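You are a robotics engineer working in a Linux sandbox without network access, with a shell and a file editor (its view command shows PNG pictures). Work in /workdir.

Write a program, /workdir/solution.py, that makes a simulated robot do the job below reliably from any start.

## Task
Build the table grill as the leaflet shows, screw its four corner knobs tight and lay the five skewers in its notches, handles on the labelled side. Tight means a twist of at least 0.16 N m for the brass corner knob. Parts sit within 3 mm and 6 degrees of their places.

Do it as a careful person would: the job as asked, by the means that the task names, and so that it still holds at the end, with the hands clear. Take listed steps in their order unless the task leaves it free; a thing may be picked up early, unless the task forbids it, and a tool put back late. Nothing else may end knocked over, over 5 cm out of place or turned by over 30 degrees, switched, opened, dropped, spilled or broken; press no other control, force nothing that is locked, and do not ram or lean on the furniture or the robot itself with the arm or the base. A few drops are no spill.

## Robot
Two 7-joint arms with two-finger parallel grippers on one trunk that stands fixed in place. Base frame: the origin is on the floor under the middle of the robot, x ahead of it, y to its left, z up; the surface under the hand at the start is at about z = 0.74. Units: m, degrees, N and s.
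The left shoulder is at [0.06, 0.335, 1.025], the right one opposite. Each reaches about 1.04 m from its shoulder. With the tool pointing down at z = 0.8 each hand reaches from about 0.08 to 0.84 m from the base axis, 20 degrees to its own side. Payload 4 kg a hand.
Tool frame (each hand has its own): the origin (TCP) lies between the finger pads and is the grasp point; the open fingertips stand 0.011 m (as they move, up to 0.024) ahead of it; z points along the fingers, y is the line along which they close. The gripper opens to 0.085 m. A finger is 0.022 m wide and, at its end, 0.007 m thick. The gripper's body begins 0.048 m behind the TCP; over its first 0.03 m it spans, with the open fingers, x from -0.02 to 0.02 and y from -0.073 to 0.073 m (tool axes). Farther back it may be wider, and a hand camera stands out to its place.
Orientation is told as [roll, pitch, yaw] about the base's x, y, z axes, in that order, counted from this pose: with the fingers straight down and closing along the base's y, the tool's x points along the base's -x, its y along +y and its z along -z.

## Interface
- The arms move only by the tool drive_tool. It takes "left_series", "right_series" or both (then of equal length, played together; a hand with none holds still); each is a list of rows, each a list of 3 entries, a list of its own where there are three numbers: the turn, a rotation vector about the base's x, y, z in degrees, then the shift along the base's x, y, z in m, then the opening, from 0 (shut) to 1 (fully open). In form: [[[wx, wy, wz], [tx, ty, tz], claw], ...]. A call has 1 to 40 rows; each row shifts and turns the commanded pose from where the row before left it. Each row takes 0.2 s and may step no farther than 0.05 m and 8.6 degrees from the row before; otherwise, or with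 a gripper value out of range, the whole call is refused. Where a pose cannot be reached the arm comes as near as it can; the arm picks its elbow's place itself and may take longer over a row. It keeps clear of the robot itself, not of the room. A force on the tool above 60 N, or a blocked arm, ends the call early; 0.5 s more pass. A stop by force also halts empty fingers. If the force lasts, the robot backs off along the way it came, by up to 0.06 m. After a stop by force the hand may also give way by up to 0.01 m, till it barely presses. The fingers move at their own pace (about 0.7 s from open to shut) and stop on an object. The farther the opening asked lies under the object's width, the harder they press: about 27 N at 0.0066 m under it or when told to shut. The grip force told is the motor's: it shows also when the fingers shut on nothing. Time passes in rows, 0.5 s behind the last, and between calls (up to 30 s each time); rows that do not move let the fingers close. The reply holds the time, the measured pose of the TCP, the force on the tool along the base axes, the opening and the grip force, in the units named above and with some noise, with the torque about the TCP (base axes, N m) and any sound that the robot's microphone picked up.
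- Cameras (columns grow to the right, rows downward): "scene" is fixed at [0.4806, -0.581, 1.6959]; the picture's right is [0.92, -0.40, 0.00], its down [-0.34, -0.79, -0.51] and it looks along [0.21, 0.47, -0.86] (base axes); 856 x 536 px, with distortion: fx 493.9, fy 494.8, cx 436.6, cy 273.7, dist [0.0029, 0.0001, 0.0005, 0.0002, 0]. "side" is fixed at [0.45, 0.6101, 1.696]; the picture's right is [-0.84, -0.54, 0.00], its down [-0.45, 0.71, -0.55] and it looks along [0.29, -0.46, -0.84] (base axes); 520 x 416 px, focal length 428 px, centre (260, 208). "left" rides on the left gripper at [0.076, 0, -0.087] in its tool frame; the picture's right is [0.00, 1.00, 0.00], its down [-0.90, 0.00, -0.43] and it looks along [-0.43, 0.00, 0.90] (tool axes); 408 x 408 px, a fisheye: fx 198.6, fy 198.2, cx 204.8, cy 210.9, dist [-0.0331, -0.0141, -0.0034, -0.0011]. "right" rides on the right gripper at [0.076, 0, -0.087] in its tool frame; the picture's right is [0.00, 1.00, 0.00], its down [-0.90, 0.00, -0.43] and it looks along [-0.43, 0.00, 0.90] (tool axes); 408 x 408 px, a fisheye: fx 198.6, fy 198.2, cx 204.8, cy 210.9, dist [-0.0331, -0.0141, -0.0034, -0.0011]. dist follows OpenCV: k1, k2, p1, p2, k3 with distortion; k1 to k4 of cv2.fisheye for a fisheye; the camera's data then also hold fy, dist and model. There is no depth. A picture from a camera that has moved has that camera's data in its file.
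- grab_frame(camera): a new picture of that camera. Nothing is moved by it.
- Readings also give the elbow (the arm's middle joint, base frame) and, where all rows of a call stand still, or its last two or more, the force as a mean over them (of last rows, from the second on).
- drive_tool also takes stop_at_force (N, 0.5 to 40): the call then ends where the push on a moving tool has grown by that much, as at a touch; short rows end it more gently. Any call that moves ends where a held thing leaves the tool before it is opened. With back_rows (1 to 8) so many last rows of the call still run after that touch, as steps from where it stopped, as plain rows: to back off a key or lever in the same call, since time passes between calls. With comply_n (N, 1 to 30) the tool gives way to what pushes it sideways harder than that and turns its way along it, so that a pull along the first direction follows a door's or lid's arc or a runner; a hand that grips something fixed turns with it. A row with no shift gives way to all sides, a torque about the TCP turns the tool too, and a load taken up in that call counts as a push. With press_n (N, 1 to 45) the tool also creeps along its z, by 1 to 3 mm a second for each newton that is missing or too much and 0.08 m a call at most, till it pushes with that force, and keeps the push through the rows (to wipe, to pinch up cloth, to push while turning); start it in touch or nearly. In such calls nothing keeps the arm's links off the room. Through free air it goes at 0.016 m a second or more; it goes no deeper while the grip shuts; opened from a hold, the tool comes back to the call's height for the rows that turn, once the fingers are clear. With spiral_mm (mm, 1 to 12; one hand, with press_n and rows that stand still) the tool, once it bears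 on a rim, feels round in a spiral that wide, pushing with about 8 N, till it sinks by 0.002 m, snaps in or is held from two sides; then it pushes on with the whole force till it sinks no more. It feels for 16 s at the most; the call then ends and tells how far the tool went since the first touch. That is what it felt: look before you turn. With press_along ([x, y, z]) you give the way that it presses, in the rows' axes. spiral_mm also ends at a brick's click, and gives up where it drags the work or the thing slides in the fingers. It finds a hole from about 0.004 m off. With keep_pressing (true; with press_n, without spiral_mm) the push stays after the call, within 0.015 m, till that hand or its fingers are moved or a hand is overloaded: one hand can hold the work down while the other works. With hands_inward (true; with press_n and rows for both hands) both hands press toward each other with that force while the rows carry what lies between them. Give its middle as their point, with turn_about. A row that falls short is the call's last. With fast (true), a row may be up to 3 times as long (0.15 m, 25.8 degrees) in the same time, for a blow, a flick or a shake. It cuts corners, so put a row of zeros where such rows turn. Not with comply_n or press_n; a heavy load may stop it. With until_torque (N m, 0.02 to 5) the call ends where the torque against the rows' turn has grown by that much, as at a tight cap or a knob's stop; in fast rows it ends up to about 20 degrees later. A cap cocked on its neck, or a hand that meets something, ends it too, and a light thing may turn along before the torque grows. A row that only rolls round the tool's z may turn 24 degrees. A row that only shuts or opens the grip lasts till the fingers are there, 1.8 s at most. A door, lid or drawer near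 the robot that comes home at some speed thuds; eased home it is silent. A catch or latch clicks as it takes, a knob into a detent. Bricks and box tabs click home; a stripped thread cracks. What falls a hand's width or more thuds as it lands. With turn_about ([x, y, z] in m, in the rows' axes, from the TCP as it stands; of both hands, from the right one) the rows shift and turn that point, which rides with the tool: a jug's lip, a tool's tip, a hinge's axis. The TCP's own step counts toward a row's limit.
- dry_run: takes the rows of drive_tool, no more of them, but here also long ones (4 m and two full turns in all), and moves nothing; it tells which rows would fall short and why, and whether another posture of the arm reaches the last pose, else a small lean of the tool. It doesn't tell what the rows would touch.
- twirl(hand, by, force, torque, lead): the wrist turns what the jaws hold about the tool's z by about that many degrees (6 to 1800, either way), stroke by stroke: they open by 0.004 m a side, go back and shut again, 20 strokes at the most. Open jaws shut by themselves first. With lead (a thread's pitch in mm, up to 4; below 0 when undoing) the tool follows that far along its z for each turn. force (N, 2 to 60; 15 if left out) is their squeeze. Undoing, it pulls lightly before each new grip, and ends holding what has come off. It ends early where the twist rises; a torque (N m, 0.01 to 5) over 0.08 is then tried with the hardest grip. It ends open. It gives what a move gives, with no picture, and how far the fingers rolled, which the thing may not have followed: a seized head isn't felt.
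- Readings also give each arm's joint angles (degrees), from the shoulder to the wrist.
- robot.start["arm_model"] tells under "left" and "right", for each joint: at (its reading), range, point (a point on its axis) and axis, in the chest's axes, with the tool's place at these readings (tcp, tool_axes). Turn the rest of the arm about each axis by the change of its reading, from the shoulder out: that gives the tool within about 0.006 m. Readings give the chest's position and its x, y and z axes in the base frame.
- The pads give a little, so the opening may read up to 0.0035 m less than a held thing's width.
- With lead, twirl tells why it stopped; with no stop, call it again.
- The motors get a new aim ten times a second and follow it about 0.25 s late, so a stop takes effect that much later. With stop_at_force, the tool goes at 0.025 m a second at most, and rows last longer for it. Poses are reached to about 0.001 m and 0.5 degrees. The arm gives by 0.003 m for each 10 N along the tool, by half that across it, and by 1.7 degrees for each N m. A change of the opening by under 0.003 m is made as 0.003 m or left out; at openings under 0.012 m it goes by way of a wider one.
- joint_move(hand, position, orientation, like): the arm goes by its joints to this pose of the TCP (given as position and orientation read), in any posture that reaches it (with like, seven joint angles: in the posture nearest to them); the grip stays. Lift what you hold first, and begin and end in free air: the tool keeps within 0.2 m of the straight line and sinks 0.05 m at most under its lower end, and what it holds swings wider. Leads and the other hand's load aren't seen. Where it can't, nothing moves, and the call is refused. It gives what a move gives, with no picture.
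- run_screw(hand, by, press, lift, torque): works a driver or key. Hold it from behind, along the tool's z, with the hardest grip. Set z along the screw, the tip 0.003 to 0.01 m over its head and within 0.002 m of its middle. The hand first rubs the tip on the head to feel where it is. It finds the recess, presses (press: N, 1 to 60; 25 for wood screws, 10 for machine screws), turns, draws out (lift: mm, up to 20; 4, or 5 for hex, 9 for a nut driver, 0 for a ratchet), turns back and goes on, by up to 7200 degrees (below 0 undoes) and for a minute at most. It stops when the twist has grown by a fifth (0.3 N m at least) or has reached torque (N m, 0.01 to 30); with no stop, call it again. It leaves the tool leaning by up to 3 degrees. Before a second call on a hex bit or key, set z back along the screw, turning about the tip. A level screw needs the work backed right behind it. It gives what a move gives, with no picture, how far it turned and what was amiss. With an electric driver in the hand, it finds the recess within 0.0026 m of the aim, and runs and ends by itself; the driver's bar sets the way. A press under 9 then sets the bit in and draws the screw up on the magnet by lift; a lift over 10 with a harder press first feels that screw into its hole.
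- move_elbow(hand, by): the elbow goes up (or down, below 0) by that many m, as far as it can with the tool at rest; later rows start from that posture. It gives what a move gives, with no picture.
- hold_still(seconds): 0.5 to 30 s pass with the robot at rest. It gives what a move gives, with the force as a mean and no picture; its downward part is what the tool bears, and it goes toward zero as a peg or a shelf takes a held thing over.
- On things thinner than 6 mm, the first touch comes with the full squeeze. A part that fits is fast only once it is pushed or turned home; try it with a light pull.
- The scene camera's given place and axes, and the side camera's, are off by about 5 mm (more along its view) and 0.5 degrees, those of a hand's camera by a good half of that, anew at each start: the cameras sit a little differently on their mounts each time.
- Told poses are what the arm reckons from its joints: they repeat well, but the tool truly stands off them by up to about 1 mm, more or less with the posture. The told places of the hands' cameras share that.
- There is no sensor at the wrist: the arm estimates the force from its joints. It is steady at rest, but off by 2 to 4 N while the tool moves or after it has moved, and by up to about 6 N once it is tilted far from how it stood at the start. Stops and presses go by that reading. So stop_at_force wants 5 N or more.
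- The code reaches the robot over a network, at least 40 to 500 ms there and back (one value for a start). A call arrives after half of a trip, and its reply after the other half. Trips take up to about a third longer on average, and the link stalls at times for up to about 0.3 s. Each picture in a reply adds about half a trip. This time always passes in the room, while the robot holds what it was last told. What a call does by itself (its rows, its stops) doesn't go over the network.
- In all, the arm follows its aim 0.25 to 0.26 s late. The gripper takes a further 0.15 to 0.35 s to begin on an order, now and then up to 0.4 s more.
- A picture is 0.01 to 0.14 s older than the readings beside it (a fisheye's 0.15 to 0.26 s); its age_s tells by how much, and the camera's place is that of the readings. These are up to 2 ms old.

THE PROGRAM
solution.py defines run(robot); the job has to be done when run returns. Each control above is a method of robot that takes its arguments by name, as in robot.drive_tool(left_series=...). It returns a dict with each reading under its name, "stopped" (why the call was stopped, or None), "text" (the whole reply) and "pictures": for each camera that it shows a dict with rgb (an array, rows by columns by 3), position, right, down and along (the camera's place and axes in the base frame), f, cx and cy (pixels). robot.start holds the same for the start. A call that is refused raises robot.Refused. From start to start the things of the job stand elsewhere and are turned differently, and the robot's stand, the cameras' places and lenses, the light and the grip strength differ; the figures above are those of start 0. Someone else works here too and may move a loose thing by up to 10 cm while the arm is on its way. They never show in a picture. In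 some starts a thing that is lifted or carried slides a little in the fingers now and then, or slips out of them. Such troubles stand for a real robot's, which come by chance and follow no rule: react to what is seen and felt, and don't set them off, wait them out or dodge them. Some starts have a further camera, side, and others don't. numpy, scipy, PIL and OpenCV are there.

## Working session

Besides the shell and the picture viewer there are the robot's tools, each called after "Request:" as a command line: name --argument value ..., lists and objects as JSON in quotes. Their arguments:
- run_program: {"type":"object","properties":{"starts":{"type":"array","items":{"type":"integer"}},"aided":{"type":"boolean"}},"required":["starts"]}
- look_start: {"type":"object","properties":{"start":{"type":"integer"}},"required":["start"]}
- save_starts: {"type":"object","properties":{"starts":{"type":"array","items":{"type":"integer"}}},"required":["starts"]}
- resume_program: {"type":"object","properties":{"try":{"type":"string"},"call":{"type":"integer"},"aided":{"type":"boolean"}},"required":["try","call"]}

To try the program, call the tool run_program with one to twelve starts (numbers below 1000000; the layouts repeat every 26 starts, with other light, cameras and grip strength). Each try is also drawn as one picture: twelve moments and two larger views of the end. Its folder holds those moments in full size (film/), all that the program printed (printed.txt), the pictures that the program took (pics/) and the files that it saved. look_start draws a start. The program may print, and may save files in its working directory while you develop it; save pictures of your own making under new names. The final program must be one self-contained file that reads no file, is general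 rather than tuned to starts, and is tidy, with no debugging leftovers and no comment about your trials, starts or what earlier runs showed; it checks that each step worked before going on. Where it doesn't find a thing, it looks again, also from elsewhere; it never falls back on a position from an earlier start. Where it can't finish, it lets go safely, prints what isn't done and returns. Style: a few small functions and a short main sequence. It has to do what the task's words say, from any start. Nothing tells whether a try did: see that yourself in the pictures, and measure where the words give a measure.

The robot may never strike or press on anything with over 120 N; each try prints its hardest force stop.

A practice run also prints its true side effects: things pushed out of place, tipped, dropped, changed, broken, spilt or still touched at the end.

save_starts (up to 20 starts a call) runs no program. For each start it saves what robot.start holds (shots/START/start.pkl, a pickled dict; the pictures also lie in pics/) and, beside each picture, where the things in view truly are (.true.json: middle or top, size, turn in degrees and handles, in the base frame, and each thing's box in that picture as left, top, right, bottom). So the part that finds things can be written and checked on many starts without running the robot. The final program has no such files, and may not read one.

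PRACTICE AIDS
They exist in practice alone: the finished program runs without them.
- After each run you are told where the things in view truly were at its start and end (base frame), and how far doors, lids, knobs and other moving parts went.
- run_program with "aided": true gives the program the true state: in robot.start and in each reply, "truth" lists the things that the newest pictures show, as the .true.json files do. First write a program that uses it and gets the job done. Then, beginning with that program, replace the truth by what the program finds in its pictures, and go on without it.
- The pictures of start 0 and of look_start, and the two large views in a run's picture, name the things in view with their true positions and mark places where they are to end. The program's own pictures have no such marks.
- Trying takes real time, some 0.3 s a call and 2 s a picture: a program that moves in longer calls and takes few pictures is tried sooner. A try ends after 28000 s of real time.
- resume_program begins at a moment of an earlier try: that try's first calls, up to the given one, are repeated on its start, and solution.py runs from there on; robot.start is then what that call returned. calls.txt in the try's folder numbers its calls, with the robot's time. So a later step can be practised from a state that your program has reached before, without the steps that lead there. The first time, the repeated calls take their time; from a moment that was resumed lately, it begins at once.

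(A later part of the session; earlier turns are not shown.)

```bash
cd /workdir && cat src/c_vision.py
```

```text
# ---------------------------------------------------------------- seeing

class View:
    """A picture of a hand's fisheye, with the layers of evidence that models are fitted to."""

    def __init__(self, picture, arm, others):
        self.rgb, self.arm = picture["rgb"], arm
        axes = np.transpose([picture["right"], picture["down"], picture["along"]])
        self.told = Pose(picture["position"], turn(rotvec(axes)))
        self.focal, self.centre = vec(picture["f"], picture["fy"]), vec(picture["cx"], picture["cy"])
        self.lens = [*picture["dist"][::-1], 1]
        self.size, self.correction, self.cache = len(self.rgb), Pose(), None
        self.open = np.zeros(self.rgb.shape[:2], np.uint8)
        cv2.circle(self.open, self.centre.astype(int).tolist(), int(0.975 * picture["f"]), 1, -1)
        own = finger_balls(arm.gap)
        self.blank(self.open, self.told @ MOUNT.inv() @ own[:, :3], own[:, 3] * 1.3 + 0.001)
        self.blank(self.open, others[:, :3], others[:, 3] * 1.2)

    @property
    def camera(self):
        return self.correction @ (self.told + self.arm.bias) @ self.arm.eye

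    def pixels(self, q):
        """Where points that are given in the camera's frame show."""
        r = np.sqrt(q[..., 0] ** 2 + q[..., 1] ** 2) + 1e-9
        theta = np.minimum(np.arctan2(r, q[..., 2]), 1.5)
        return q[..., :2] * (theta * np.polyval(self.lens, theta * theta) / r)[..., None] * self.focal + self.centre

    def project(self, points):
        return self.pixels(self.camera.inv() @ points)

    def index(self, pixels):
        whole = np.clip(pixels + 0.5, 0, self.size - 1).astype(int)
        return whole[..., 1] * self.size + whole[..., 0]

    def sees(self, points):
        return self.open.take(self.index(self.project(points))) > 0

    def blank(self, layer, centres, radii):
        q = self.camera.inv() @ centres
        for pixel, radius, depth in zip(self.pixels(q), self.focal[0] * radii / norm(q), unit(q)[:, 2]):
            if depth > 0.1:
                cv2.circle(layer, pixel.round().astype(int).tolist(), int(radius + 1), 0, -1)

    @property
    def layers(self):
        """For each colour how well the pixels have it, then how dark they are and which way their edges run."""
        if self.cache is None:
            rgb = cv2.GaussianBlur(self.rgb / self.arm.white, None, 0.6).astype(np.float32)
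            scale = rgb.max(2) + 0.05
            features = np.dstack([(rgb[..., 0] - rgb[..., 1]) / scale, (rgb[..., 1] - rgb[..., 2]) / scale, rgb.mean(2)])
            odds = np.array([(1 + (((features - mean) / spread) ** 2).sum(2) / 8) ** -5 for mean, spread in COLOURS.values()])
            slopes = cv2.Sobel(np.log(rgb + 0.1), -1, 1, 0) + 1j * cv2.Sobel(np.log(rgb + 0.1), -1, 0, 1)
            edge = (slopes ** 2).mean(2) / ((np.abs(slopes) ** 2).mean(2) + 0.08)
            odds /= odds.sum(0)
            stack = [*(1.7 * odds - 0.7), 1.7 * (odds[LAYER["wood"]] + odds[LAYER["handle"]]) - 0.7]
            stack += [0.7 - 1.7 * odds[LAYER["red"]], np.clip(2 - 4 * features[..., 2], -1, 1)]
            stack += [cv2.GaussianBlur(-part, None, 1.0) for part in (edge.real, edge.imag)] + [self.open]
            self.cache = (np.array(stack) * self.open * 127).astype(np.int8)
        return self.cache

    def unexplained(self, colour, things):
        """The layers, blank where these things may show that colour."""
        free = self.open.copy()
        for thing in things:
            if colour in (thing.kind.colour, *thing.kind.mimics):
                self.blank(free, thing.pose @ thing.kind.cover[:, :3], thing.kind.cover[:, 3])
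        return self.layers * free.view(np.int8)

    def patches(self, patches, poses, layers):
        """For each pose and patch: how large it shows, how well it has its colour, and whether it is in the picture."""
        poses = self.camera.inv() @ poses
        q = poses @ (patches[:, :3] * MM)
        at = self.index(self.pixels(q))
        facing = np.maximum(-dot(unit(q), patches[:, 3:6] @ np.swapaxes(poses.R, -1, -2)), 0)
        facing *= dot(q, q).reshape(-1, len(patches)).mean(0) / dot(q, q)
        return facing / 127, layers.take(at + patches[:, 6].astype(int) * self.size ** 2), layers[LAYER["open"]].take(at)

    def agreement(self, kind, poses, layers, screens=None):
        """For each pose, how many square millimetres of the picture speak for it, and the most that could."""
        def in_sight(points):
            return 1 if screens is None else ~screens.hide(poses @ points, self.camera.p)

        facing, coloured, shown = self.patches(kind.patches, poses, layers)
        facing *= in_sight(kind.patches[:, :3] * MM)
        score, full, seen = dot(facing, coloured), dot(facing, shown), self.camera.inv() @ poses
        if kind.line_width:
            pixels = self.pixels(seen @ kind.line_points)
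            way = unit(self.pixels(seen @ (kind.line_points + 1e-4 * kind.line_steps)) - pixels)
            at, length = self.index(pixels), kind.line_width * norm(kind.line_steps) * in_sight(kind.line_points + MM * Z)
            runs = (layers[LAYER["along"]].take(at) * (way[..., 0] ** 2 - way[..., 1] ** 2)
                    + layers[LAYER["askew"]].take(at) * 2 * way[..., 0] * way[..., 1])
            score, full = score + runs @ length / 127, full + 0.6 * layers[LAYER["open"]].take(at) @ length / 127
        return score, full


class Edges:
    """A model's edge points in one view: how a twist moves them across themselves, and the picture's slope there."""
    steps = np.arange(-10, 10.01, 0.25)

    def __init__(self, view, kind, pose, solids):
        points, a, b = np.moveaxis(kind.edges, 1, 0)
        eye = pose.inv() @ view.camera.p
        faces_a, faces_b = dot(eye - points, a) > 0, dot(eye - points, b) > 0
        keep = view.sees(pose @ points) & ((faces_a != faces_b) | (faces_a & (dot(a, b) < 0.7) & (not kind.outline_only)))
        keep[keep] = ~kind.edge_solids.hide(points[keep], eye)
        keep[keep] = ~solids.hide(pose @ points[keep], view.camera.p)
        points, way = points[keep], unit(np.cross(a, b)[keep])
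        pixels = view.project(pose @ points)
        along = unit(view.project(pose @ (points + 1e-4 * way)) - pixels)
        across = along[:, ::-1] * (1, -1)
        lines = pixels[:, None] + self.steps[:, None] * across[:, None]
        image = (view.rgb / view.arm.white) @ kind.channel
        profile = sum(map_coordinates(image, (lines + k * along[:, None]).T[::-1], order=1).T for k in (-1, 0, 1)) / 3
        self.slope = np.pad(np.abs(profile[:, 6:] - profile[:, :-6]), ((0, 0), (3, 3)))
        per_mm = np.stack([dot(view.project(pose @ (points + 1e-5 * e)) - pixels, across) * 100 for e in np.eye(3)], 1)
        self.moves = np.hstack([per_mm, np.cross(points, per_mm) * np.radians(1) / MM])
        self.sway = -twists_about(pose.inv() @ view.camera).T

    def fit(self, twists):
        """How much slope lies under the edges after each of these twists."""
        every = np.arange(0, len(self.slope), 1 + len(self.slope) // 300)
        at = np.clip((twists @ self.moves[every].T - self.steps[0]) * 4 + 0.5, 0, len(self.steps) - 1).astype(int)
        return np.sqrt(np.minimum(self.slope[every], 0.3))[np.arange(len(every)), at].sum(-1)

    def match(self, twist):
        """For each point, the way to the edge that is nearest after a twist, and how much that edge counts."""
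        before, peak, after = self.slope[:, :-2], self.slope[:, 1:-1], self.slope[:, 2:]
        miss = self.steps[1:-1] - (self.moves @ twist)[:, None]
        merit = (peak > after) * (peak >= before) * np.sqrt(peak) * np.exp(-miss ** 2 / 2)
        best = np.arange(len(merit)), merit.argmax(1)
        offset = self.steps[best[1] + 1] + (0.125 * (before - after) / (before + after - 2 * peak - 1e-9))[best].clip(-0.2, 0.2)
        return offset, np.minimum(peak[best] / 0.12, 1) ** 2 * np.maximum(1 - (miss[best] / 1.6) ** 2, 0) ** 2

    def pull(self, twist, wobble):
        """Normal equations for the twist onto the nearest edges, weakened by what the arm's reckoning may be off by."""
        offset, weight = self.match(twist)
        H, b, A = self.moves.T * weight @ self.moves, self.moves.T @ (weight * offset), self.sway * wobble
        soften = np.linalg.inv(np.eye(6) + H @ A @ A.T)
        return soften @ H, soften @ b


WOBBLE = vec(0.4, 0.4, 0.4, 0.08, 0.08, 0.08)


def consensus(edges, scatter):
    """The twist that puts most edge points on edges, by a search that narrows down on its best trials."""
    random = np.random.default_rng(0)
    best, whiten = np.zeros((1, 6)), np.linalg.inv(scatter)
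    for _ in range(8):
        trials = np.vstack([best, best[random.integers(len(best), size=400)] + random.normal(size=(400, len(scatter))) @ scatter])
        merit = sum(e.fit(trials) for e in edges) * (1 - 0.002 * norm(trials @ whiten) ** 2)
        best = trials[np.argsort(-merit)[:12]]
        scatter = (best - best.mean(0)) * 0.2
    return best[0]


def fit_edges(kind, pose, views, solids, spread, wobble=WOBBLE, about=Pose()):
    """The pose near the given one at which the edges match."""
    start, scatter = pose, (spread[:, None] + 0.01) * twists_about(about)
    stiffness = np.linalg.inv(scatter.T @ scatter)
    for scale in (1, 0.3):
        edges = [Edges(view, kind, pose, solids) for view in views]
        twist = consensus(edges, scatter * scale)
        for _ in range(4):
            H, b = map(sum, zip(*[e.pull(twist, wobble) for e in edges]))
            twist = np.linalg.solve(H + stiffness, b + stiffness @ pose.twist_to(start))
        pose = pose.nudged(twist)
    return pose


def edge_share(kind, pose, views, solids):
    """How many of a model's edge points lie on edges in the pictures; it tends to a middling share where few show."""
    weights = np.concatenate([Edges(view, kind, pose, solids).match(np.zeros(6))[1] for view in views])
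    return (weights.sum() + 4) / (len(weights) + 10)


def calibrate(arm, pose, views, solids):
    """Finds how an arm's camera sits on its mount, and gives the pan's pose as that arm reckons it."""
    stiffness = np.diag(vec(9, 9, 0.5, 0.05, 0.05, 3, 3, 3, 3, 0.3, 0.3, 0.3) ** -2)
    for scale in (4, 1.5, 0.5):
        prior = stiffness @ np.concatenate([pose.twist_to(levelled(pose)), arm.eye.twist_to(Pose())])
        edges = [Edges(view, PAN, pose, solids) for view in views]
        links = [np.hstack([np.eye(6), e.sway]) for e in edges]
        twists = [consensus([e], scale * np.diag((1, 1, 1, 0.1, 0.1, 0.25))) for e in edges]
        for _ in range(4):
            pulls = [e.pull(twist, WOBBLE) for e, twist in zip(edges, twists)]
            H, b = sum(A.T @ p[0] @ A for A, p in zip(links, pulls)), sum(A.T @ p[1] for A, p in zip(links, pulls))
            change = np.linalg.solve(H + stiffness, b + prior)
            twists = [A @ change for A in links]
        pose, arm.eye = pose.nudged(change[:6]), arm.eye.nudged(change[6:])
    return pose


def levelled(pose):
    return Pose((*pose.p[:2], TABLE), turn(Z, np.degrees(np.arctan2(pose.x[1], pose.x[0]))))


def table_colour(views):
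    points = grid(np.arange(0.55, 1, 0.02), np.arange(-0.5, 0.5, 0.02), [TABLE])
    rgb = np.vstack([v.rgb.reshape(-1, 3)[v.index(v.project(points[v.sees(points)]))] for v in views]) + 1.0
    tint = np.log(rgb / rgb.mean(1, keepdims=True))
    return np.median(rgb[norm(tint - np.median(tint, axis=0)) < 0.06], axis=0)


LIKELY, SURE = 0.5, 0.85     # merits


class Evidence:
    """Some views in which one kind of thing is looked for, leaving out what other things account for."""

    def __init__(self, kind, views, others):
        self.kind, self.views, self.solids = kind, views, solids_of(others)
        self.layers = {view: view.unexplained(kind.colour, others) for view in views}
        self.rivals = solids_of([thing for thing in others if thing.kind is kind])

    def focus(self, point, count=5):
        """Keeps to the nearest of the views that show a point."""
        points = point + np.vstack([np.eye(2, 3), -np.eye(2, 3)]) * self.kind.spot_size * MM / 2
        hidden = {v: (~v.sees(points) | self.solids.hide(points, v.camera.p)).mean() for v in self.layers}
        ranked = sorted(hidden, key=lambda v: norm(v.camera.p - point) + hidden[v] / 2)
        self.views = ([v for v in ranked if hidden[v] < 0.7] or ranked)[:count]
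        return self

    def tally(self, poses, screens=None):
        return map(sum, zip(*[view.agreement(self.kind, poses, self.layers[view], screens) for view in self.views]))

    def scores(self, poses):
        score, full = self.tally(poses)
        height = (poses @ self.kind.corners)[..., 2].min(-1) - TABLE
        unlikely = 30 * np.maximum(-height, 0) + 8 * np.clip(height, 0, 0.003) + np.clip(height, 0, 0.08)
        return score - self.kind.loose * unlikely * full

    def share(self, pose, unseen=0.0):
        """How much of what could speak for a pose does so; it tends to a given value where little is to be seen."""
        (score, full), vague = self.tally(pose, self.solids), 0.1 * len(self.views) * self.kind.mean_size
        return (score + unseen * vague) / (full + vague)

    def merit(self, pose, unseen=0.0):
        """How well edges and colours bear out a pose: about 1 for a thing that is there, under a half for none."""
        if self.kind is PAN:
            return 2 * self.share(pose)
        return edge_share(self.kind, pose, self.views, self.solids) + 0.5 * self.share(pose, unseen)

    def credit(self, pose):
        """The merit of a pose, less what speaks against it: floating in the air, or having the place of another."""
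        if self.rivals.distances(pose @ self.kind.spot).min() < 0:
            return 0.0
        gap = 0 if self.kind is PAN else self.solids.gaps(pose, self.kind.hull).min(initial=1)
        return self.focus(pose @ self.kind.spot).merit(pose) - 30 * max(gap - 0.006, 0)

    def best_twin(self, pose):
        """Of the poses that have one outline, the one that bears the marks in their places and rests on something."""
        kind, merits = self.kind, []
        if len(kind.twins) == 1:
            return pose
        for twin in pose @ kind.twins:
            points, solids = twin @ (kind.marks[:, :3] * MM), Solids.join([self.solids, kind.edge_solids.at(twin)])
            merit = 0
            for view in self.views:
                facing, coloured, _ = view.patches(kind.marks, twin, view.layers)
                merit += (facing * coloured) @ ~solids.hide(points, view.camera.p) / norm(kind.marks[:, 3:6]).sum()
            gap = self.solids.distances(points).min()
            hovers = np.clip(gap, 0.003, 0.013) * (kind is END_WALL and abs(twin.z[2]) < 0.95)
            merits.append(merit + 100 * min(gap + 0.004, 0) - 40 * hovers + 0.1 * twin.z[2])
        return pose @ kind.twins[np.argmax(merits)]

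    def refit(self, expected, spread, about, wobble=WOBBLE, others=()):
        """The best of the fits that begin at an expected pose, at where the colours lead from it, and at others."""
        starts = [(expected, 0), (self.climb(expected[None], spread, about=about), 0.04), *others]
        fits = [fit_edges(self.kind, start, self.views, self.solids, spread + 0.3 * (spread > 0), wobble, about) for start, _ in starts]
        merits = [self.merit(fit) - handicap for fit, (_, handicap) in zip(fits, starts)]
        if others: note(2, 'merits', self.kind.name, np.argmax(merits), ' '.join('%.2f' % m for m in (merits if len(merits) < 12 else merits[:4] + [max(merits[4:28]), max(merits[28:])])))  #dev
        return fits[np.argmax(merits)]

    def sharpened(self, pose, scale=0.5, guesses=()):
        """A roughly known pose made precise, and turned the right way round."""
        kind = self.kind
        return self.best_twin(self.refit(pose, scale * kind.spread, Pose(kind.spot), others=[*kind.lookalikes(pose), *guesses]))

    def trial(self, starts, spread=None, rounds=16):
        """A pose that the colours lead to from some starts, set right by the edges."""
        kind, pose = self.kind, self.climb(starts, spread, rounds)
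        return pose if kind is PAN else fit_edges(kind, pose, self.views, self.solids, kind.spread / 2, about=Pose(kind.spot))

    def blobs(self, places, count):
        """The free points of a level grid, at the kind's heights, where most views show its colour."""
        kind, step = self.kind, norm(places[0, 1] - places[0, 0])
        points = np.array([places + Z * height * MM for height in kind.heights])
        votes = voters = 0
        for view, layers in self.layers.items():
            at, weight = view.index(view.project(points)), (0.35 / norm(points - view.camera.p)) ** 3
            votes, voters = votes + weight * layers[LAYER[kind.colour]].take(at), voters + weight * layers[LAYER["open"]].take(at)
        share = np.array([cv2.GaussianBlur(level, None, kind.spot_size * MM / step / 3) for level in votes / (voters + 127)])
        found = []
        while len(found) < count and share.max() > -0.3:
            point = points.reshape(-1, 3)[share.argmax()]
            share[norm((points - point)[..., :2]) < 0.012 + kind.spot_size * MM / 2] = -1
            if self.solids.distances(point).min(initial=0) > -0.01:
                found.append(point)
        return found

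    def climb(self, starts, spread=None, rounds=16, about=None):
        """A random search from the best of some starts, by twists along the axes of a frame on the thing."""
        random, about = np.random.default_rng(0), Pose(self.kind.spot) if about is None else about
        poses, scores = starts, self.scores(starts)
        for i in range(rounds):
            best = poses[np.argsort(-scores)[:max(1, 8 - i)]] @ about
            twists = random.normal(size=(len(best), 160 // len(best), 6)) * 0.85 ** i
            twists *= (random.random(twists.shape) < 0.6) * (np.arange(twists.shape[1]) > 0)[:, None]
            trials = best[:, None].nudged(twists * (self.kind.spread if spread is None else spread)) @ about.inv()
            scores = self.scores(trials)
            poses, scores = trials[np.arange(len(best)), scores.argmax(1)], scores.max(1)
        return poses[0]

    def search(self, blob):
        """The best pose of the kind around a blob."""
        kind = self.kind
        self.focus(blob)
        turns = Pose.join([spun(Z, kind.yaws) @ tilt for tilt in kind.tilts])
        shifts = [0 * X] if kind.spot_size < 30 else grid((-0.02, 0, 0.02), (-0.02, 0, 0.02), [0])
        return self.trial(Pose.join([turns @ Pose(-kind.spot) + blob + shift for shift in shifts]))


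class Thing:
    def __init__(self, kind, pose):
        self.kind, self.pose = kind, pose
        self.seat = None     # the place in the grill that it has taken
        self.tries = 0       # how often it has been gone for

    @property
    def middle(self):
        return self.pose @ self.kind.spot

    @property
    def solids(self):
        return self.kind.solids.at(self.pose)


def solids_of(things):
    return Solids.join([Solids(Pose([-Z]), np.zeros((1, 3)))] + [thing.solids for thing in things])


def level_grid(frame, xs, ys, step=0.005):
    xs, ys = np.arange(*xs, step), np.arange(*ys, step)
    return (frame @ grid(xs, ys, [0])).reshape(len(xs), len(ys), 3)


def discover(kind, views, known, places, count, guesses=()):
    """Up to so many new things of a kind, the clearest first; guesses are poses that are tried before all others."""
    evidence, found, tried = Evidence(kind, views, known), [], []
    trials = [evidence.focus(pose @ kind.spot).trial(pose[None], 0.2 * kind.spread, 8) for pose in guesses]
    while len(found) < count:
        credits = [evidence.credit(pose) for pose in trials]
        if max(credits, default=0) < SURE:
            blobs = [b for b in evidence.blobs(places, count - len(found) + 2) if all(norm(b - old) > 0.01 for old in tried)]
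            tried, trials = tried + blobs, trials + [evidence.search(blob) for blob in blobs]
            credits = [evidence.credit(pose) for pose in trials]
        note(2, kind.name, ' '.join('%.2f' % c for c in np.sort(credits)[::-1][:7]))  #dev
        if max(credits, default=0) < LIKELY:
            break
        best = trials.pop(np.argmax(credits))
        found.append(Thing(kind, best if kind is PAN else evidence.focus(best @ kind.spot).sharpened(best)))
        evidence = Evidence(kind, views, known + found)
    return found
```

```bash
cd /workdir && cat src/d_arms.py src/e_shop.py
```

```text
# ---------------------------------------------------------------- the arms

UPPER_ARM, FOREARM, WRIST = 0.4208, 0.3143, 0.3094
REACH = 0.728
CLEAR_HEIGHT = TABLE + 0.18


def hand_down(p, facing, lean=0.0, toward=0.0):
    """The fingers down but for a lean toward one compass direction, with the camera on the side of another."""
    return Pose(p, turn(turn(Z, toward) @ -Y, lean) @ turn(Z, facing) @ turn(X, 180))


class Arm:
    def __init__(self, robot, state, name):
        self.robot, self.state, self.name = robot, state, name
        self.side = 1 if name == "left" else -1
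        self.shoulder = state["chest position"] + vec(0.06, 0.335 * self.side, 0)
        self.home = hand_down((0.46, 0.51 * self.side, 1.0), 0)
        self.opening = min(self.gap, OPEN)
        self.eye, self.bias, self.white = Pose(), 0 * X, None
        self.load, self.grasp, self.plan = None, None, None
        self.hold = None     # the tool's pose, as the arm reckons it, in the load's frame

    def read(self, key):
        return self.state[f"{self.name}_{key}"]

    @property
    def pose(self):
        R = Rotation.from_euler("xyz", self.read("orientation"), degrees=True).as_matrix()
        return Pose(self.read("position") + self.bias, R @ turn(Y, 180))

    @property
    def gap(self):
        return float(self.read("finger_gap"))

    @property
    def balls(self):
        """The hand with what it holds, in the tool frame."""
        balls = hand_balls(round(self.gap, 3))
        if self.load is None:
            return balls
        hull = self.load.kind.hull
        return np.vstack([balls, np.c_[self.hold.inv() @ hull[:, :3], hull[:, 3]]])

    @property
    def body(self):
        """Balls that fill the hand and the arm where they are now."""
        balls, pose, elbow = hand_balls(round(self.gap, 3)), self.pose, self.read("elbow")
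        links = np.vstack([np.linspace(pose.back(WRIST).p, elbow, 7), np.linspace(elbow, self.shoulder, 8)])
        return np.vstack([np.c_[pose @ balls[:, :3], balls[:, 3]], np.c_[links, np.full(15, 0.065)]])

    def posture(self, poses):
        """For tool poses, with the elbow up and a little out: the reach to the wrist, and in degrees the wrist's bend,
        the forearm's roll, the hand's whole twist against the elbow's hinge and the upper arm's stoop."""
        way = poses.back(WRIST).p - self.shoulder
        reach, way = norm(way), unit(way)
        hinge, length = unit(np.cross(Z + 0.2 * self.side * Y, way)), np.clip(reach, 0.2, 0.734)[..., None]
        ahead = (UPPER_ARM ** 2 - FOREARM ** 2 + length ** 2) / (2 * length)
        forearm = unit((length - ahead) * way - np.sqrt(UPPER_ARM ** 2 - ahead ** 2) * np.cross(way, hinge))
        roll = np.degrees(np.arctan2(dot(hinge, poses.z), dot(np.cross(hinge, forearm), poses.z)))
        hinge = hinge - (forearm + poses.z) * (dot(hinge, poses.z) / (1 + dot(forearm, poses.z)))[..., None]
        twist = np.degrees(np.arctan2(-dot(hinge, poses.x), -dot(hinge, poses.y)))
        return reach, angle(forearm, poses.z), roll, twist, angle(way, Z) - np.degrees(np.arccos(ahead[..., 0] / UPPER_ARM))

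    def cramp(self, poses):
        """By how many degrees tool poses take the wrist or the shoulder too near to where they stop or flip over."""
        _, bend, _, _, stoop = self.posture(poses)
        return np.max([bend - 106, 20 - bend, 8 - stoop], axis=0)

    def strain(self, poses):
        """How awkward tool poses are for this arm; endless where it can't take them."""
        (reach, _, roll, twist, _), cramp = self.posture(poses), self.cramp(poses)
        wrist, spin = poses.back(WRIST).p, np.abs(twist) + 0.6 * np.abs(roll)
        able = (reach < REACH) & (reach > 0.33) & (cramp < 0) & (spin < 155)
        able &= (wrist[..., 0] > 0.25) & (wrist[..., 1] * self.side > -0.26) & (wrist[..., 2] > TABLE + 0.1)
        cost = 2 * np.exp((reach - REACH) / 0.012) + 1.5 * np.exp(cramp / 8) + 1.5 * np.exp((spin - 155) / 15)
        return np.where(able, cost + np.clip((np.abs(roll) - 75) / 8, 0, 3), np.inf)

    def eased(self, pose):
        """A pose drawn in toward the shoulder as far as it takes to make it an easy one."""
        pulls = np.linspace(0, 0.2, 21)
        poses = pose + pulls[:, None] * unit((self.shoulder - pose.back(WRIST).p) * (1, 1, 0))
        return poses[(self.strain(poses) + 30 * pulls).argmin()]

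    def between(self, start, end, t, twist):
        """Poses on the way from one with that twist: the wrist goes straight, and the hand turns the way it is free to."""
        tilt = unit(np.cross(start.z, end.z)) * angle(start.z, end.z)
        roll = rotvec((turn(tilt) @ start.R).T @ end.R)[2]
        roll += 360 * np.round((self.posture(end)[3] - twist - roll) / 360)
        R = turn(tilt, t) @ start.R @ turn(Z, t * roll)
        return Pose(start.back(WRIST).p + t[:, None] * (end.back(WRIST).p - start.back(WRIST).p), R).back(-WRIST)

    def path(self, targets, step=0.048, spin=8.4):
        joints = self.read("joint angles")
        chain, twist, t = [self.pose[None]], self.side * (joints[4] + joints[6]), np.linspace(0, 1, 81)
        for target in targets:
            poses = self.between(chain[-1][-1], target, t, twist)
            steps, reach = poses[:-1].twist_to(poses[1:]), self.posture(poses)[0]
            elbow = np.sqrt(np.maximum(UPPER_ARM + FOREARM - reach, 0)) / 0.06
            need = np.max([norm(steps[:, :3]) * MM / step, norm(steps[:, 3:]) / spin, np.abs(np.diff(elbow))], axis=0)
            gone = np.cumsum(np.r_[0, need + 1e-6])
            ticks = np.interp(np.linspace(0, gone[-1], int(gone[-1]) + 2), gone, t)
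            chain.append(self.between(chain[-1][-1], target, ticks[1:], twist))
            twist = self.posture(target)[3]
        return Pose.join(chain)

    def rows(self, path, rest=0):
        claw = min(self.opening / OPEN, 1.0)
        steps = [[rotvec(b.R @ a.R.T).tolist(), (b.p - a.p).tolist(), claw] for a, b in zip(path[:-1], path[1:])]
        return steps + [[[0, 0, 0], [0, 0, 0], claw]] * rest

    def call(self, control, **arguments):
        try:
            reply = getattr(self.robot, control)(**arguments)
        except self.robot.Refused as refusal:
            raise Trouble(f"{control} was refused: {refusal}")
        self.state.update(reply)
        return reply

    def drive(self, rows, **options):
        """Tells whether a touch or a twist, if one was asked for, ended the rows early."""
        for i in range(0, len(rows), 40):
            reply = self.call("drive_tool", **{f"{self.name}_series": rows[i:i + 40]}, **options)
            stopped = reply["stopped"]
            if self.load is not None and self.opening == 0 and ("left the tool" in str(stopped) or self.gap < 0.4 * self.grasp.width):
                self.load.pose = self.pose @ self.hold.inv()
                thing, self.load = self.load, None
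                raise Slip(thing)
            if "force" in str(stopped) and not options:
                raise Trouble(f"the {self.name} hand struck something: {stopped}")
            if "out of reach" in reply["text"] or (stopped and not options):
                note(0, 'stuck', self.name, stopped, self.read('position'), self.read('orientation'), self.read('joint angles'), self.read('force'), reply['text'][:500].replace('\n', ' '))  #dev
                raise Stuck(f"the {self.name} arm stopped short: {stopped or 'out of reach'}")
            if stopped:
                return True
        return False

    def move(self, *targets, step=0.048, spin=8.4, rest=0, **options):
        return self.drive(self.rows(self.path(targets, step, spin), rest), **options)

    def settle(self, target):
        """Comes to rest at a pose close by, taking out what the arm falls short of it."""
        for _ in range(3):
            self.move(target, step=0.01, spin=3, rest=1)
            if norm(self.pose.twist_to(target) * (1, 1, 1, 2, 2, 2)) < 0.4:
                return

    def open_to(self, opening):
        self.opening = opening
        self.drive(self.rows(self.pose[None], 1))

    def raised(self, pose, height=CLEAR_HEIGHT):
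        balls = self.balls
        return self.eased(pose + Z * max(height - ((pose @ balls[:, :3])[:, 2] - balls[:, 3]).min(), 0))

    def detours(self, target):
        """Lists of poses by way of which a target may be reached: the plain ones, then some drawn by lot."""
        start, random = self.pose, np.random.default_rng(0)
        up, down, direct = self.raised(start), self.raised(target), self.path([target], 0.02, 2)
        middle = direct[len(direct) // 2]
        hub = Pose((min(middle.p[0], 0.55), *middle.p[1:]), turn(np.cross(middle.z, -Z), 50) @ middle.R)
        yield from ([], [up], [down], [up, down], [up, self.raised(hub, CLEAR_HEIGHT + 0.05), down])
        for i in range(24):
            out, into = (end.back(random.choice((0, 0.05))) + random.uniform(0, 0.12) * Z for end in (start, target))
            height = CLEAR_HEIGHT + random.uniform(0, 0.08)
            high = (out, hub + random.normal(0, 0.06, 3), into) if i % 2 else (out, into)
            yield [out, *(self.raised(pose, height) for pose in high), into]

    def route(self, target, solids):
        """The first way to a pose that keeps well clear of these solids and of the joints' ends, else the clearest."""
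        ways = []
        for vias in self.detours(target):
            poses = self.path(vias + [target], 0.02, 8)
            reach, cramp = self.posture(poses)[0], self.cramp(poses)
            gaps, gone = solids.clearance(poses, self.balls), np.cumsum(norm(np.diff(poses.p, axis=0, prepend=poses.p[:1])))
            wanted = np.minimum(np.minimum(gaps[0] + 0.15 * gone, gaps[-1] + 0.15 * (gone[-1] - gone)), 0.03)
            if gaps.min() > min(0.004, gaps[0] - 0.001, gaps[-1] - 0.001) and reach.max() < max(reach[0], reach[-1], REACH) + 0.002:
                ways.append(((gaps - wanted).min() - 0.02 * (cramp.max() > max(cramp[0], 0) + 6), vias))
                if ways[-1][0] > -0.003 - 0.001 * len(ways):
                    break
        if not ways:
            raise NoWay(f"no clear way for the {self.name} arm")
        slack, vias = max(ways, key=lambda way: way[0])
        note(2, 'travel', self.name, len(ways), len(vias), '%.3f' % slack)  #dev
        return [via for via in vias for _ in range(2)] + [target]

    def travel(self, target, solids):
        """Goes to a pose; where the arm sticks it tries more slowly, and at last from a fresh posture."""
        for attempt, pace in enumerate((1, 0.5, 0.6)):
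            joints, roll = self.read("joint angles"), self.posture(self.pose)[2]
            try:
                if attempt == 2 or joints[1] < -15 or (joints[5] < -15 and abs(roll) < 90):
                    self.unwind(solids)
                self.move(*self.route(target, solids), step=0.048 * pace, spin=8.4 * pace, rest=1)
                return self.lift_elbow()
            except Stuck:
                if attempt == 2 or norm(self.read("force")) > 15:
                    raise

    def reckon(self, joints):
        """The tool's poses for rows of joint angles."""
        model, pose = self.state["arm_model"][self.name], Pose(self.state["chest position"], np.transpose(self.state["chest axes"]))
        for point, axis, changes in zip(model["point"], model["axis"], (joints - model["at"]).T):
            pose = pose @ spun(axis, changes, point)
        return pose @ Pose(model["tcp"], np.transpose(model["tool_axes"]))

    def unwind(self, solids):
        """Goes up and then by its joints to an easy posture, in short stages and in the order that keeps clearest."""
        with contextlib.suppress(Trouble):
            self.move(*self.route(self.raised(self.pose, CLEAR_HEIGHT + 0.05), solids), rest=1)
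        start, easy = vec(*self.read("joint angles")), vec(-15, 25, 0, 80, 0, 70, 0)
        halfways = start + (easy - start) * np.repeat(grid(*[(0.5, 0, 1)] * 3), (1, 3, 3), axis=1)
        ways = [np.vstack([np.linspace(start, halfway, 16), np.linspace(halfway, easy, 16)]) for halfway in halfways]
        way = max(ways, key=lambda way: solids.clearance(self.reckon(way), self.balls).clip(-1, 0.05).sum())
        note(0, 'unwind', self.name, start, way[16], solids.clearance(self.reckon(way), self.balls).min())  #dev
        for joints, pose in zip(way[3::4], self.reckon(way[3::4])):
            orientation = Rotation.from_matrix(pose.R @ turn(Y, 180)).as_euler("xyz", degrees=True)
            self.call("joint_move", hand=self.name, position=pose.p.tolist(), orientation=orientation.tolist(), like=joints.tolist())

    def lift_elbow(self):
        way = unit(self.pose.back(WRIST).p - self.shoulder)
        if angle(np.cross(way, self.read("elbow") - self.shoulder), np.cross(way, Z + 0.2 * self.side * Y)) > 50:
            note(1, 'elbow', self.name, self.read("elbow"))  #dev
            self.call("move_elbow", hand=self.name, by=0.25)


# ---------------------------------------------------------------- keeping track of the table

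def all_vantages():
    """Tool poses from which the camera sees the origin, the directions it then looks in, and what each costs."""
    rows = grid((0.18, 0.23, 0.29), range(0, 360, 30), (35, 52, 70), range(0, 360, 30), range(4))
    distance, bearing, dip, spin, aim = rows.T
    sight = turn(Z, bearing) @ turn(Y, 90 + dip)
    offsets = turn([(-14, 0, 0), (-14, 28, 0), (-14, -28, 0), (-35, 0, 0)])[aim.astype(int)]
    tools = Pose(-distance[:, None] * sight[..., 2], sight @ turn(Z, spin) @ offsets) @ MOUNT.inv()
    return tools, sight[..., 2], 8 * distance + 0.25 * (aim > 0) + (angle(tools.z, -Z) / 65) ** 4


VANTAGES, SIGHTS, VANTAGE_COSTS = all_vantages()
# Camera places and facings for the left hand; the right one mirrors them.
SURVEYS = (((0.56, 0.52, 30), (0.80, 0.46, 10), (0.78, 0.20, -15), (0.54, 0.16, -30), (0.52, 0.36, -100)),
           ((0.50, 0.62, -40), (0.72, 0.60, -90), (0.82, 0.32, 70), (0.68, 0.30, 120), (0.62, 0.02, 60), (0.50, 0.22, 20)))
PAN_VIEWS = ((-125, 25, -90), (-70, 35, -80), (-20, 25, -20), (20, 40, 30), (65, 22, 10))


class Shop:
    """The robot and what it knows of the things on the table."""

    def __init__(self, robot):
        state = dict(robot.start)
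        self.arms = [Arm(robot, state, name) for name in ("left", "right")]
        self.things, self.pan, self.bench = [], None, None
        self.pan_home, self.pan_goal = None, None
        self.lost = []       # where things were last seen that are to be looked for
        self.former_tries = collections.Counter()
        self.turned, self.tight = collections.Counter(), set()     # by the knobs' seats
        self.oriented = self.started = self.checked = False
        self.random = np.random.default_rng(1)

    def other(self, arm):
        return self.arms[arm is self.arms[0]]

    def besides(self, *things):
        return [thing for thing in self.things if thing not in things]

    @property
    def grill(self):
        return [thing for thing in self.things if thing is self.pan or thing.seat is not None]

    def loose(self, kind):
        return [thing for thing in self.things if thing.kind is kind and thing.seat is None]

    def occupant(self, seat):
        return next((thing for thing in self.things if thing.seat is seat), None)

    def forget(self, thing):
        """Notes that a thing has to be looked for."""
        if thing is self.pan:
            self.oriented = False
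        elif thing in self.things:
            self.things.remove(thing)
            self.lost.append(thing.middle)
            self.former_tries[thing.kind] = thing.tries

    def obstacles(self, arm):
        return Solids.join([solids_of(self.besides(arm.load)), Solids.of_balls(self.other(arm).body + (0, 0, 0, 0.02))])

    def go(self, arm, target):
        arm.travel(target, self.obstacles(arm))

    def park(self, arm):
        if norm(arm.pose.p - arm.home.p) > 0.02:
            self.go(arm, arm.home)

    def look(self, arm):
        picture = arm.call("grab_frame", camera=arm.name)["pictures"][arm.name]
        keep_picture(self, arm, picture)  #dev
        return View(picture, arm, self.other(arm).body)

    def look_from(self, arm, tool):
        self.go(arm, arm.eased(tool))
        return self.look(arm)

    def go_to_see(self, arm, points, taste, subject=None):
        """Takes the camera to the best free place to see these points from; taste is a cost for each line of sight."""
        tools, now = VANTAGES + points.mean(0), arm.pose
        cost = VANTAGE_COSTS + arm.strain(tools) + taste + norm(tools.p - now.p) + angle(tools.z, now.z) / 150
        cost += np.abs(arm.posture(tools)[3] - arm.posture(now)[3]) / 200 + 0.2 * self.random.random(len(cost))
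        cost += 4 * (angle((tools @ MOUNT).inv() @ points, Z) > 52).mean(1)
        obstacles, fingers, options = self.obstacles(arm), Solids.of_balls(finger_balls(arm.opening)), []
        screens = Solids.join([solids_of(self.besides(subject)), Solids.of_balls(self.other(arm).body)])
        for i in np.argsort(cost)[:800]:
            if not np.isfinite(cost[i]) or sum(option[0] < cost[i] for option in options) >= 3:
                break
            if obstacles.gaps(tools[i], arm.balls).min(initial=1) > 0.03:
                hidden = screens.hide(points, (tools[i] @ MOUNT).p) | fingers.hide(tools[i].inv() @ points, MOUNT.p)
                options.append((cost[i] + 4 * hidden.mean(), i))
        for _, i in sorted(options)[:4]:
            with contextlib.suppress(NoWay):
                return self.go(arm, tools[i])
        raise Trouble(f"no place for the {arm.name} camera")

    def views_of(self, arm, points, count=2, subject=None):
        """Pictures of some points from directions that differ well."""
        views = []
        for _ in range(count):
            taste = sum(3 * np.exp(-(angle(SIGHTS, points.mean(0) - view.camera.p) / 45) ** 2) for view in views)
            self.go_to_see(arm, points, taste, subject)
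            views.append(self.look(arm))
        return views

    def survey(self, stations):
        views = []
        for arm in self.arms:
            self.park(self.other(arm))
            arm.opening = 0
            for x, y, facing in stations:
                tool = hand_down(0 * X, arm.side * facing, 25, arm.side * np.clip(facing, -40, 40))
                views.append(self.look_from(arm, tool + (vec(x, arm.side * y, 1.06) - (tool @ MOUNT).p)))
            if arm.white is None:
                arm.white = table_colour([view for view in views if view.arm is arm])
        return views

    def pan_views(self, arm):
        self.park(self.other(arm))
        views = []
        for facing, lean, toward in PAN_VIEWS:
            tool = hand_down(0 * X, arm.side * facing, lean, arm.side * toward)
            tool += self.pan.pose.p + 0.05 * Z - tool @ MOUNT @ vec(0, -0.035, 0.248)
            views.append(self.look_from(arm, tool + Z * max(TABLE + 0.175 - tool.p[2], 0)))
        return views

    def find_pan(self):
        """Finds the pan, and by it the cameras' seats on their mounts; gives the views that it has taken."""
        views = []
        for stations in SURVEYS:
            views += self.survey(stations)
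            if found := discover(PAN, views, [], level_grid(Pose(TABLE * Z), (0.45, 1), (-0.4, 0.4)), 1):
                break
        else:
            raise Trouble("the pan is not to be seen")
        if self.pan is None:
            self.things, self.pan = found, found[0]
        self.place_pan(found[0].pose)
        poses, others = {}, solids_of(self.besides(self.pan))
        for arm in self.arms[::-1]:
            views += self.pan_views(arm)
            poses[arm] = calibrate(arm, self.pan.pose, [view for view in views if view.arm is arm], others)
        self.place_pan(levelled(Pose(*(np.mean([getattr(p, part) for p in poses.values()], axis=0) for part in "pR"))))
        for arm, pose in poses.items():
            arm.bias = arm.bias + self.pan.pose.p - pose.p
        return views

    def get_bearings(self):
        views = self.find_pan()
        if self.bench is None:
            self.pan_home = self.pan_goal = self.pan.pose
            self.find_furniture(views)
        self.find_parts(views)
        if any(self.missing(kind) for kind in PARTS):
            self.find_parts(views + self.survey(SURVEYS[1]))
        self.oriented = True

    def find_furniture(self, views):
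        starts = Pose(self.pan.pose.p + grid(np.arange(-0.12, 0.13, 0.012), np.arange(-0.12, 0.13, 0.012), [0]))
        self.bench = Thing(BENCH, Evidence(BENCH, views, self.things).climb(starts))
        places = self.bench.pose @ grid(np.arange(0.13, 0.3, 0.015), np.arange(-0.2, 0.21, 0.015), [0])
        starts = Pose.join([Pose(places, turn(Z, yaw)) @ LEAFLET.upright for yaw in (-8, 0, 8)])
        leaflet = Evidence(LEAFLET, views, self.things).focus(places.mean(0) + 0.1 * Z, 8).climb(starts)
        self.things += [self.bench, Thing(LEAFLET, leaflet)]

    def missing(self, kind):
        return len(kind.seats) - sum(thing.kind is kind for thing in self.things)

    def find_parts(self, views, places=None):
        for kind in PARTS:
            if self.missing(kind):
                homes = [self.bench.pose @ home for home in kind.homes if places is None]
                homes += [self.pan.pose @ seat for seat in kind.seats if self.occupant(seat) is None and self.started]
                area = level_grid(self.bench.pose, (-0.24, 0.4), (-0.61, 0.61)) if places is None else places
                found = discover(kind, views, self.things, area, self.missing(kind), homes)
                for thing in found:
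                    thing.tries = self.former_tries[kind]
                    self.things.append(thing)
                    judge(self, thing, 'found')  #dev

    def look_around(self, point, count):
        arm, centre = self.arms[int(point[1] < 0)], vec(*point[:2], TABLE)
        self.park(self.other(arm))
        arm.opening = 0
        return self.views_of(arm, centre + grid((-0.04, 0.04), (-0.04, 0.04), [0.05]), count)

    def search_around(self, point):
        """Looks for missing parts near a point, then all over the table, then round the grill, then from elsewhere."""
        views = self.look_around(point, 3)
        self.find_parts(views, level_grid(Pose((*point[:2], TABLE)), (-0.15, 0.15), (-0.15, 0.15), 0.004))
        corners = self.pan.pose @ grid((-0.09, 0.09), (-0.13, 0.13), [0])
        for more in (lambda: self.survey(SURVEYS[0]), lambda: [view for at in corners for view in self.look_around(at, 2)],
                     lambda: self.survey(SURVEYS[1])):
            if any(self.missing(kind) for kind in PARTS):
                views += more()
                self.find_parts(views)

    def refine(self, thing, views, scale=0.5):
        """Fits a thing to fresh views, the last of which too has to bear it out."""
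        kind, others = thing.kind, self.besides(thing)
        evidence = Evidence(kind, views, others)
        seats = [(pose, -0.03) for pose in (self.pan.pose @ seat for seat in kind.seats) if norm(pose.p - thing.pose.p) < 0.012]
        pose = evidence.sharpened(thing.pose, scale, seats)
        merit, latest = evidence.merit(pose), Evidence(kind, views[-1:], others).merit(pose, 0.4)
        if min(merit - 0.05, latest + 0.2 * len(seats)) < LIKELY:
            note(0, 'gone', thing.kind.name, '%.2f %.2f' % (merit, latest), (thing.pose @ kind.spot * 1000).round())  #dev
            raise Gone(thing)
        thing.pose = kind.like(pose, thing.pose)
        judge(self, thing, 'refined %.2f %.2f' % (merit, latest))  #dev

    def inspect(self, arm, thing):
        self.park(self.other(arm))
        return self.views_of(arm, thing.pose @ thing.kind.landmarks, 2, thing)

    def place_pan(self, pose):
        step = pose @ self.pan.pose.inv()
        for thing in self.grill:
            thing.pose = step @ thing.pose

    def register(self, views):
        """Follows the pan, and sets each view right by where it shows the pan."""
        others = solids_of(self.besides(self.pan))
        pose = fit_edges(PAN, self.pan.pose, views, others, vec(1.5, 1.5, 0.1, 0.02, 0.02, 0.6))
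        self.place_pan(levelled(pose))
        for view in views:
            seen = fit_edges(PAN, self.pan.pose, [view], others, vec(0.4, 0.4, 0.4, 0.05, 0.05, 0.1), 0 * WOBBLE)
            view.correction = self.pan.pose @ seen.inv()
        share = edge_share(PAN, self.pan.pose, views, others)
        judge(self, self.pan, 'pan %.2f' % share, 2)  #dev
        if share < (0.4 if len(self.grill) < 4 else 0.15):
            raise Gone(self.pan)

    def see_load(self, arm, views, scale=1.0):
        """Finds how the part sits between the fingers, which leave it free only to slide along their pads."""
        thing, kind, hold, tool = arm.load, arm.load.kind, arm.grasp.hold, views[0].correction @ arm.pose
        evidence = Evidence(kind, views, [other for other in self.besides(thing) if other.kind.colour == kind.colour])
        evidence.solids = solids_of(self.besides(thing))
        pose = evidence.refit(tool @ hold.inv(), scale * kind.slide, tool_frame(hold.p, -Z, hold.y), 0.2 * WOBBLE)
        slid = hold.twist_to(pose.inv() @ tool)
        thing.pose, arm.hold = pose, pose.inv() @ arm.pose
        arm.grasp = arm.grasp._replace(hold=hold.nudged(slid * IN_PADS))
        note(1, 'slid', slid, '%.2f' % evidence.merit(pose))  #dev
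        judge(self, thing, 'held')  #dev
```

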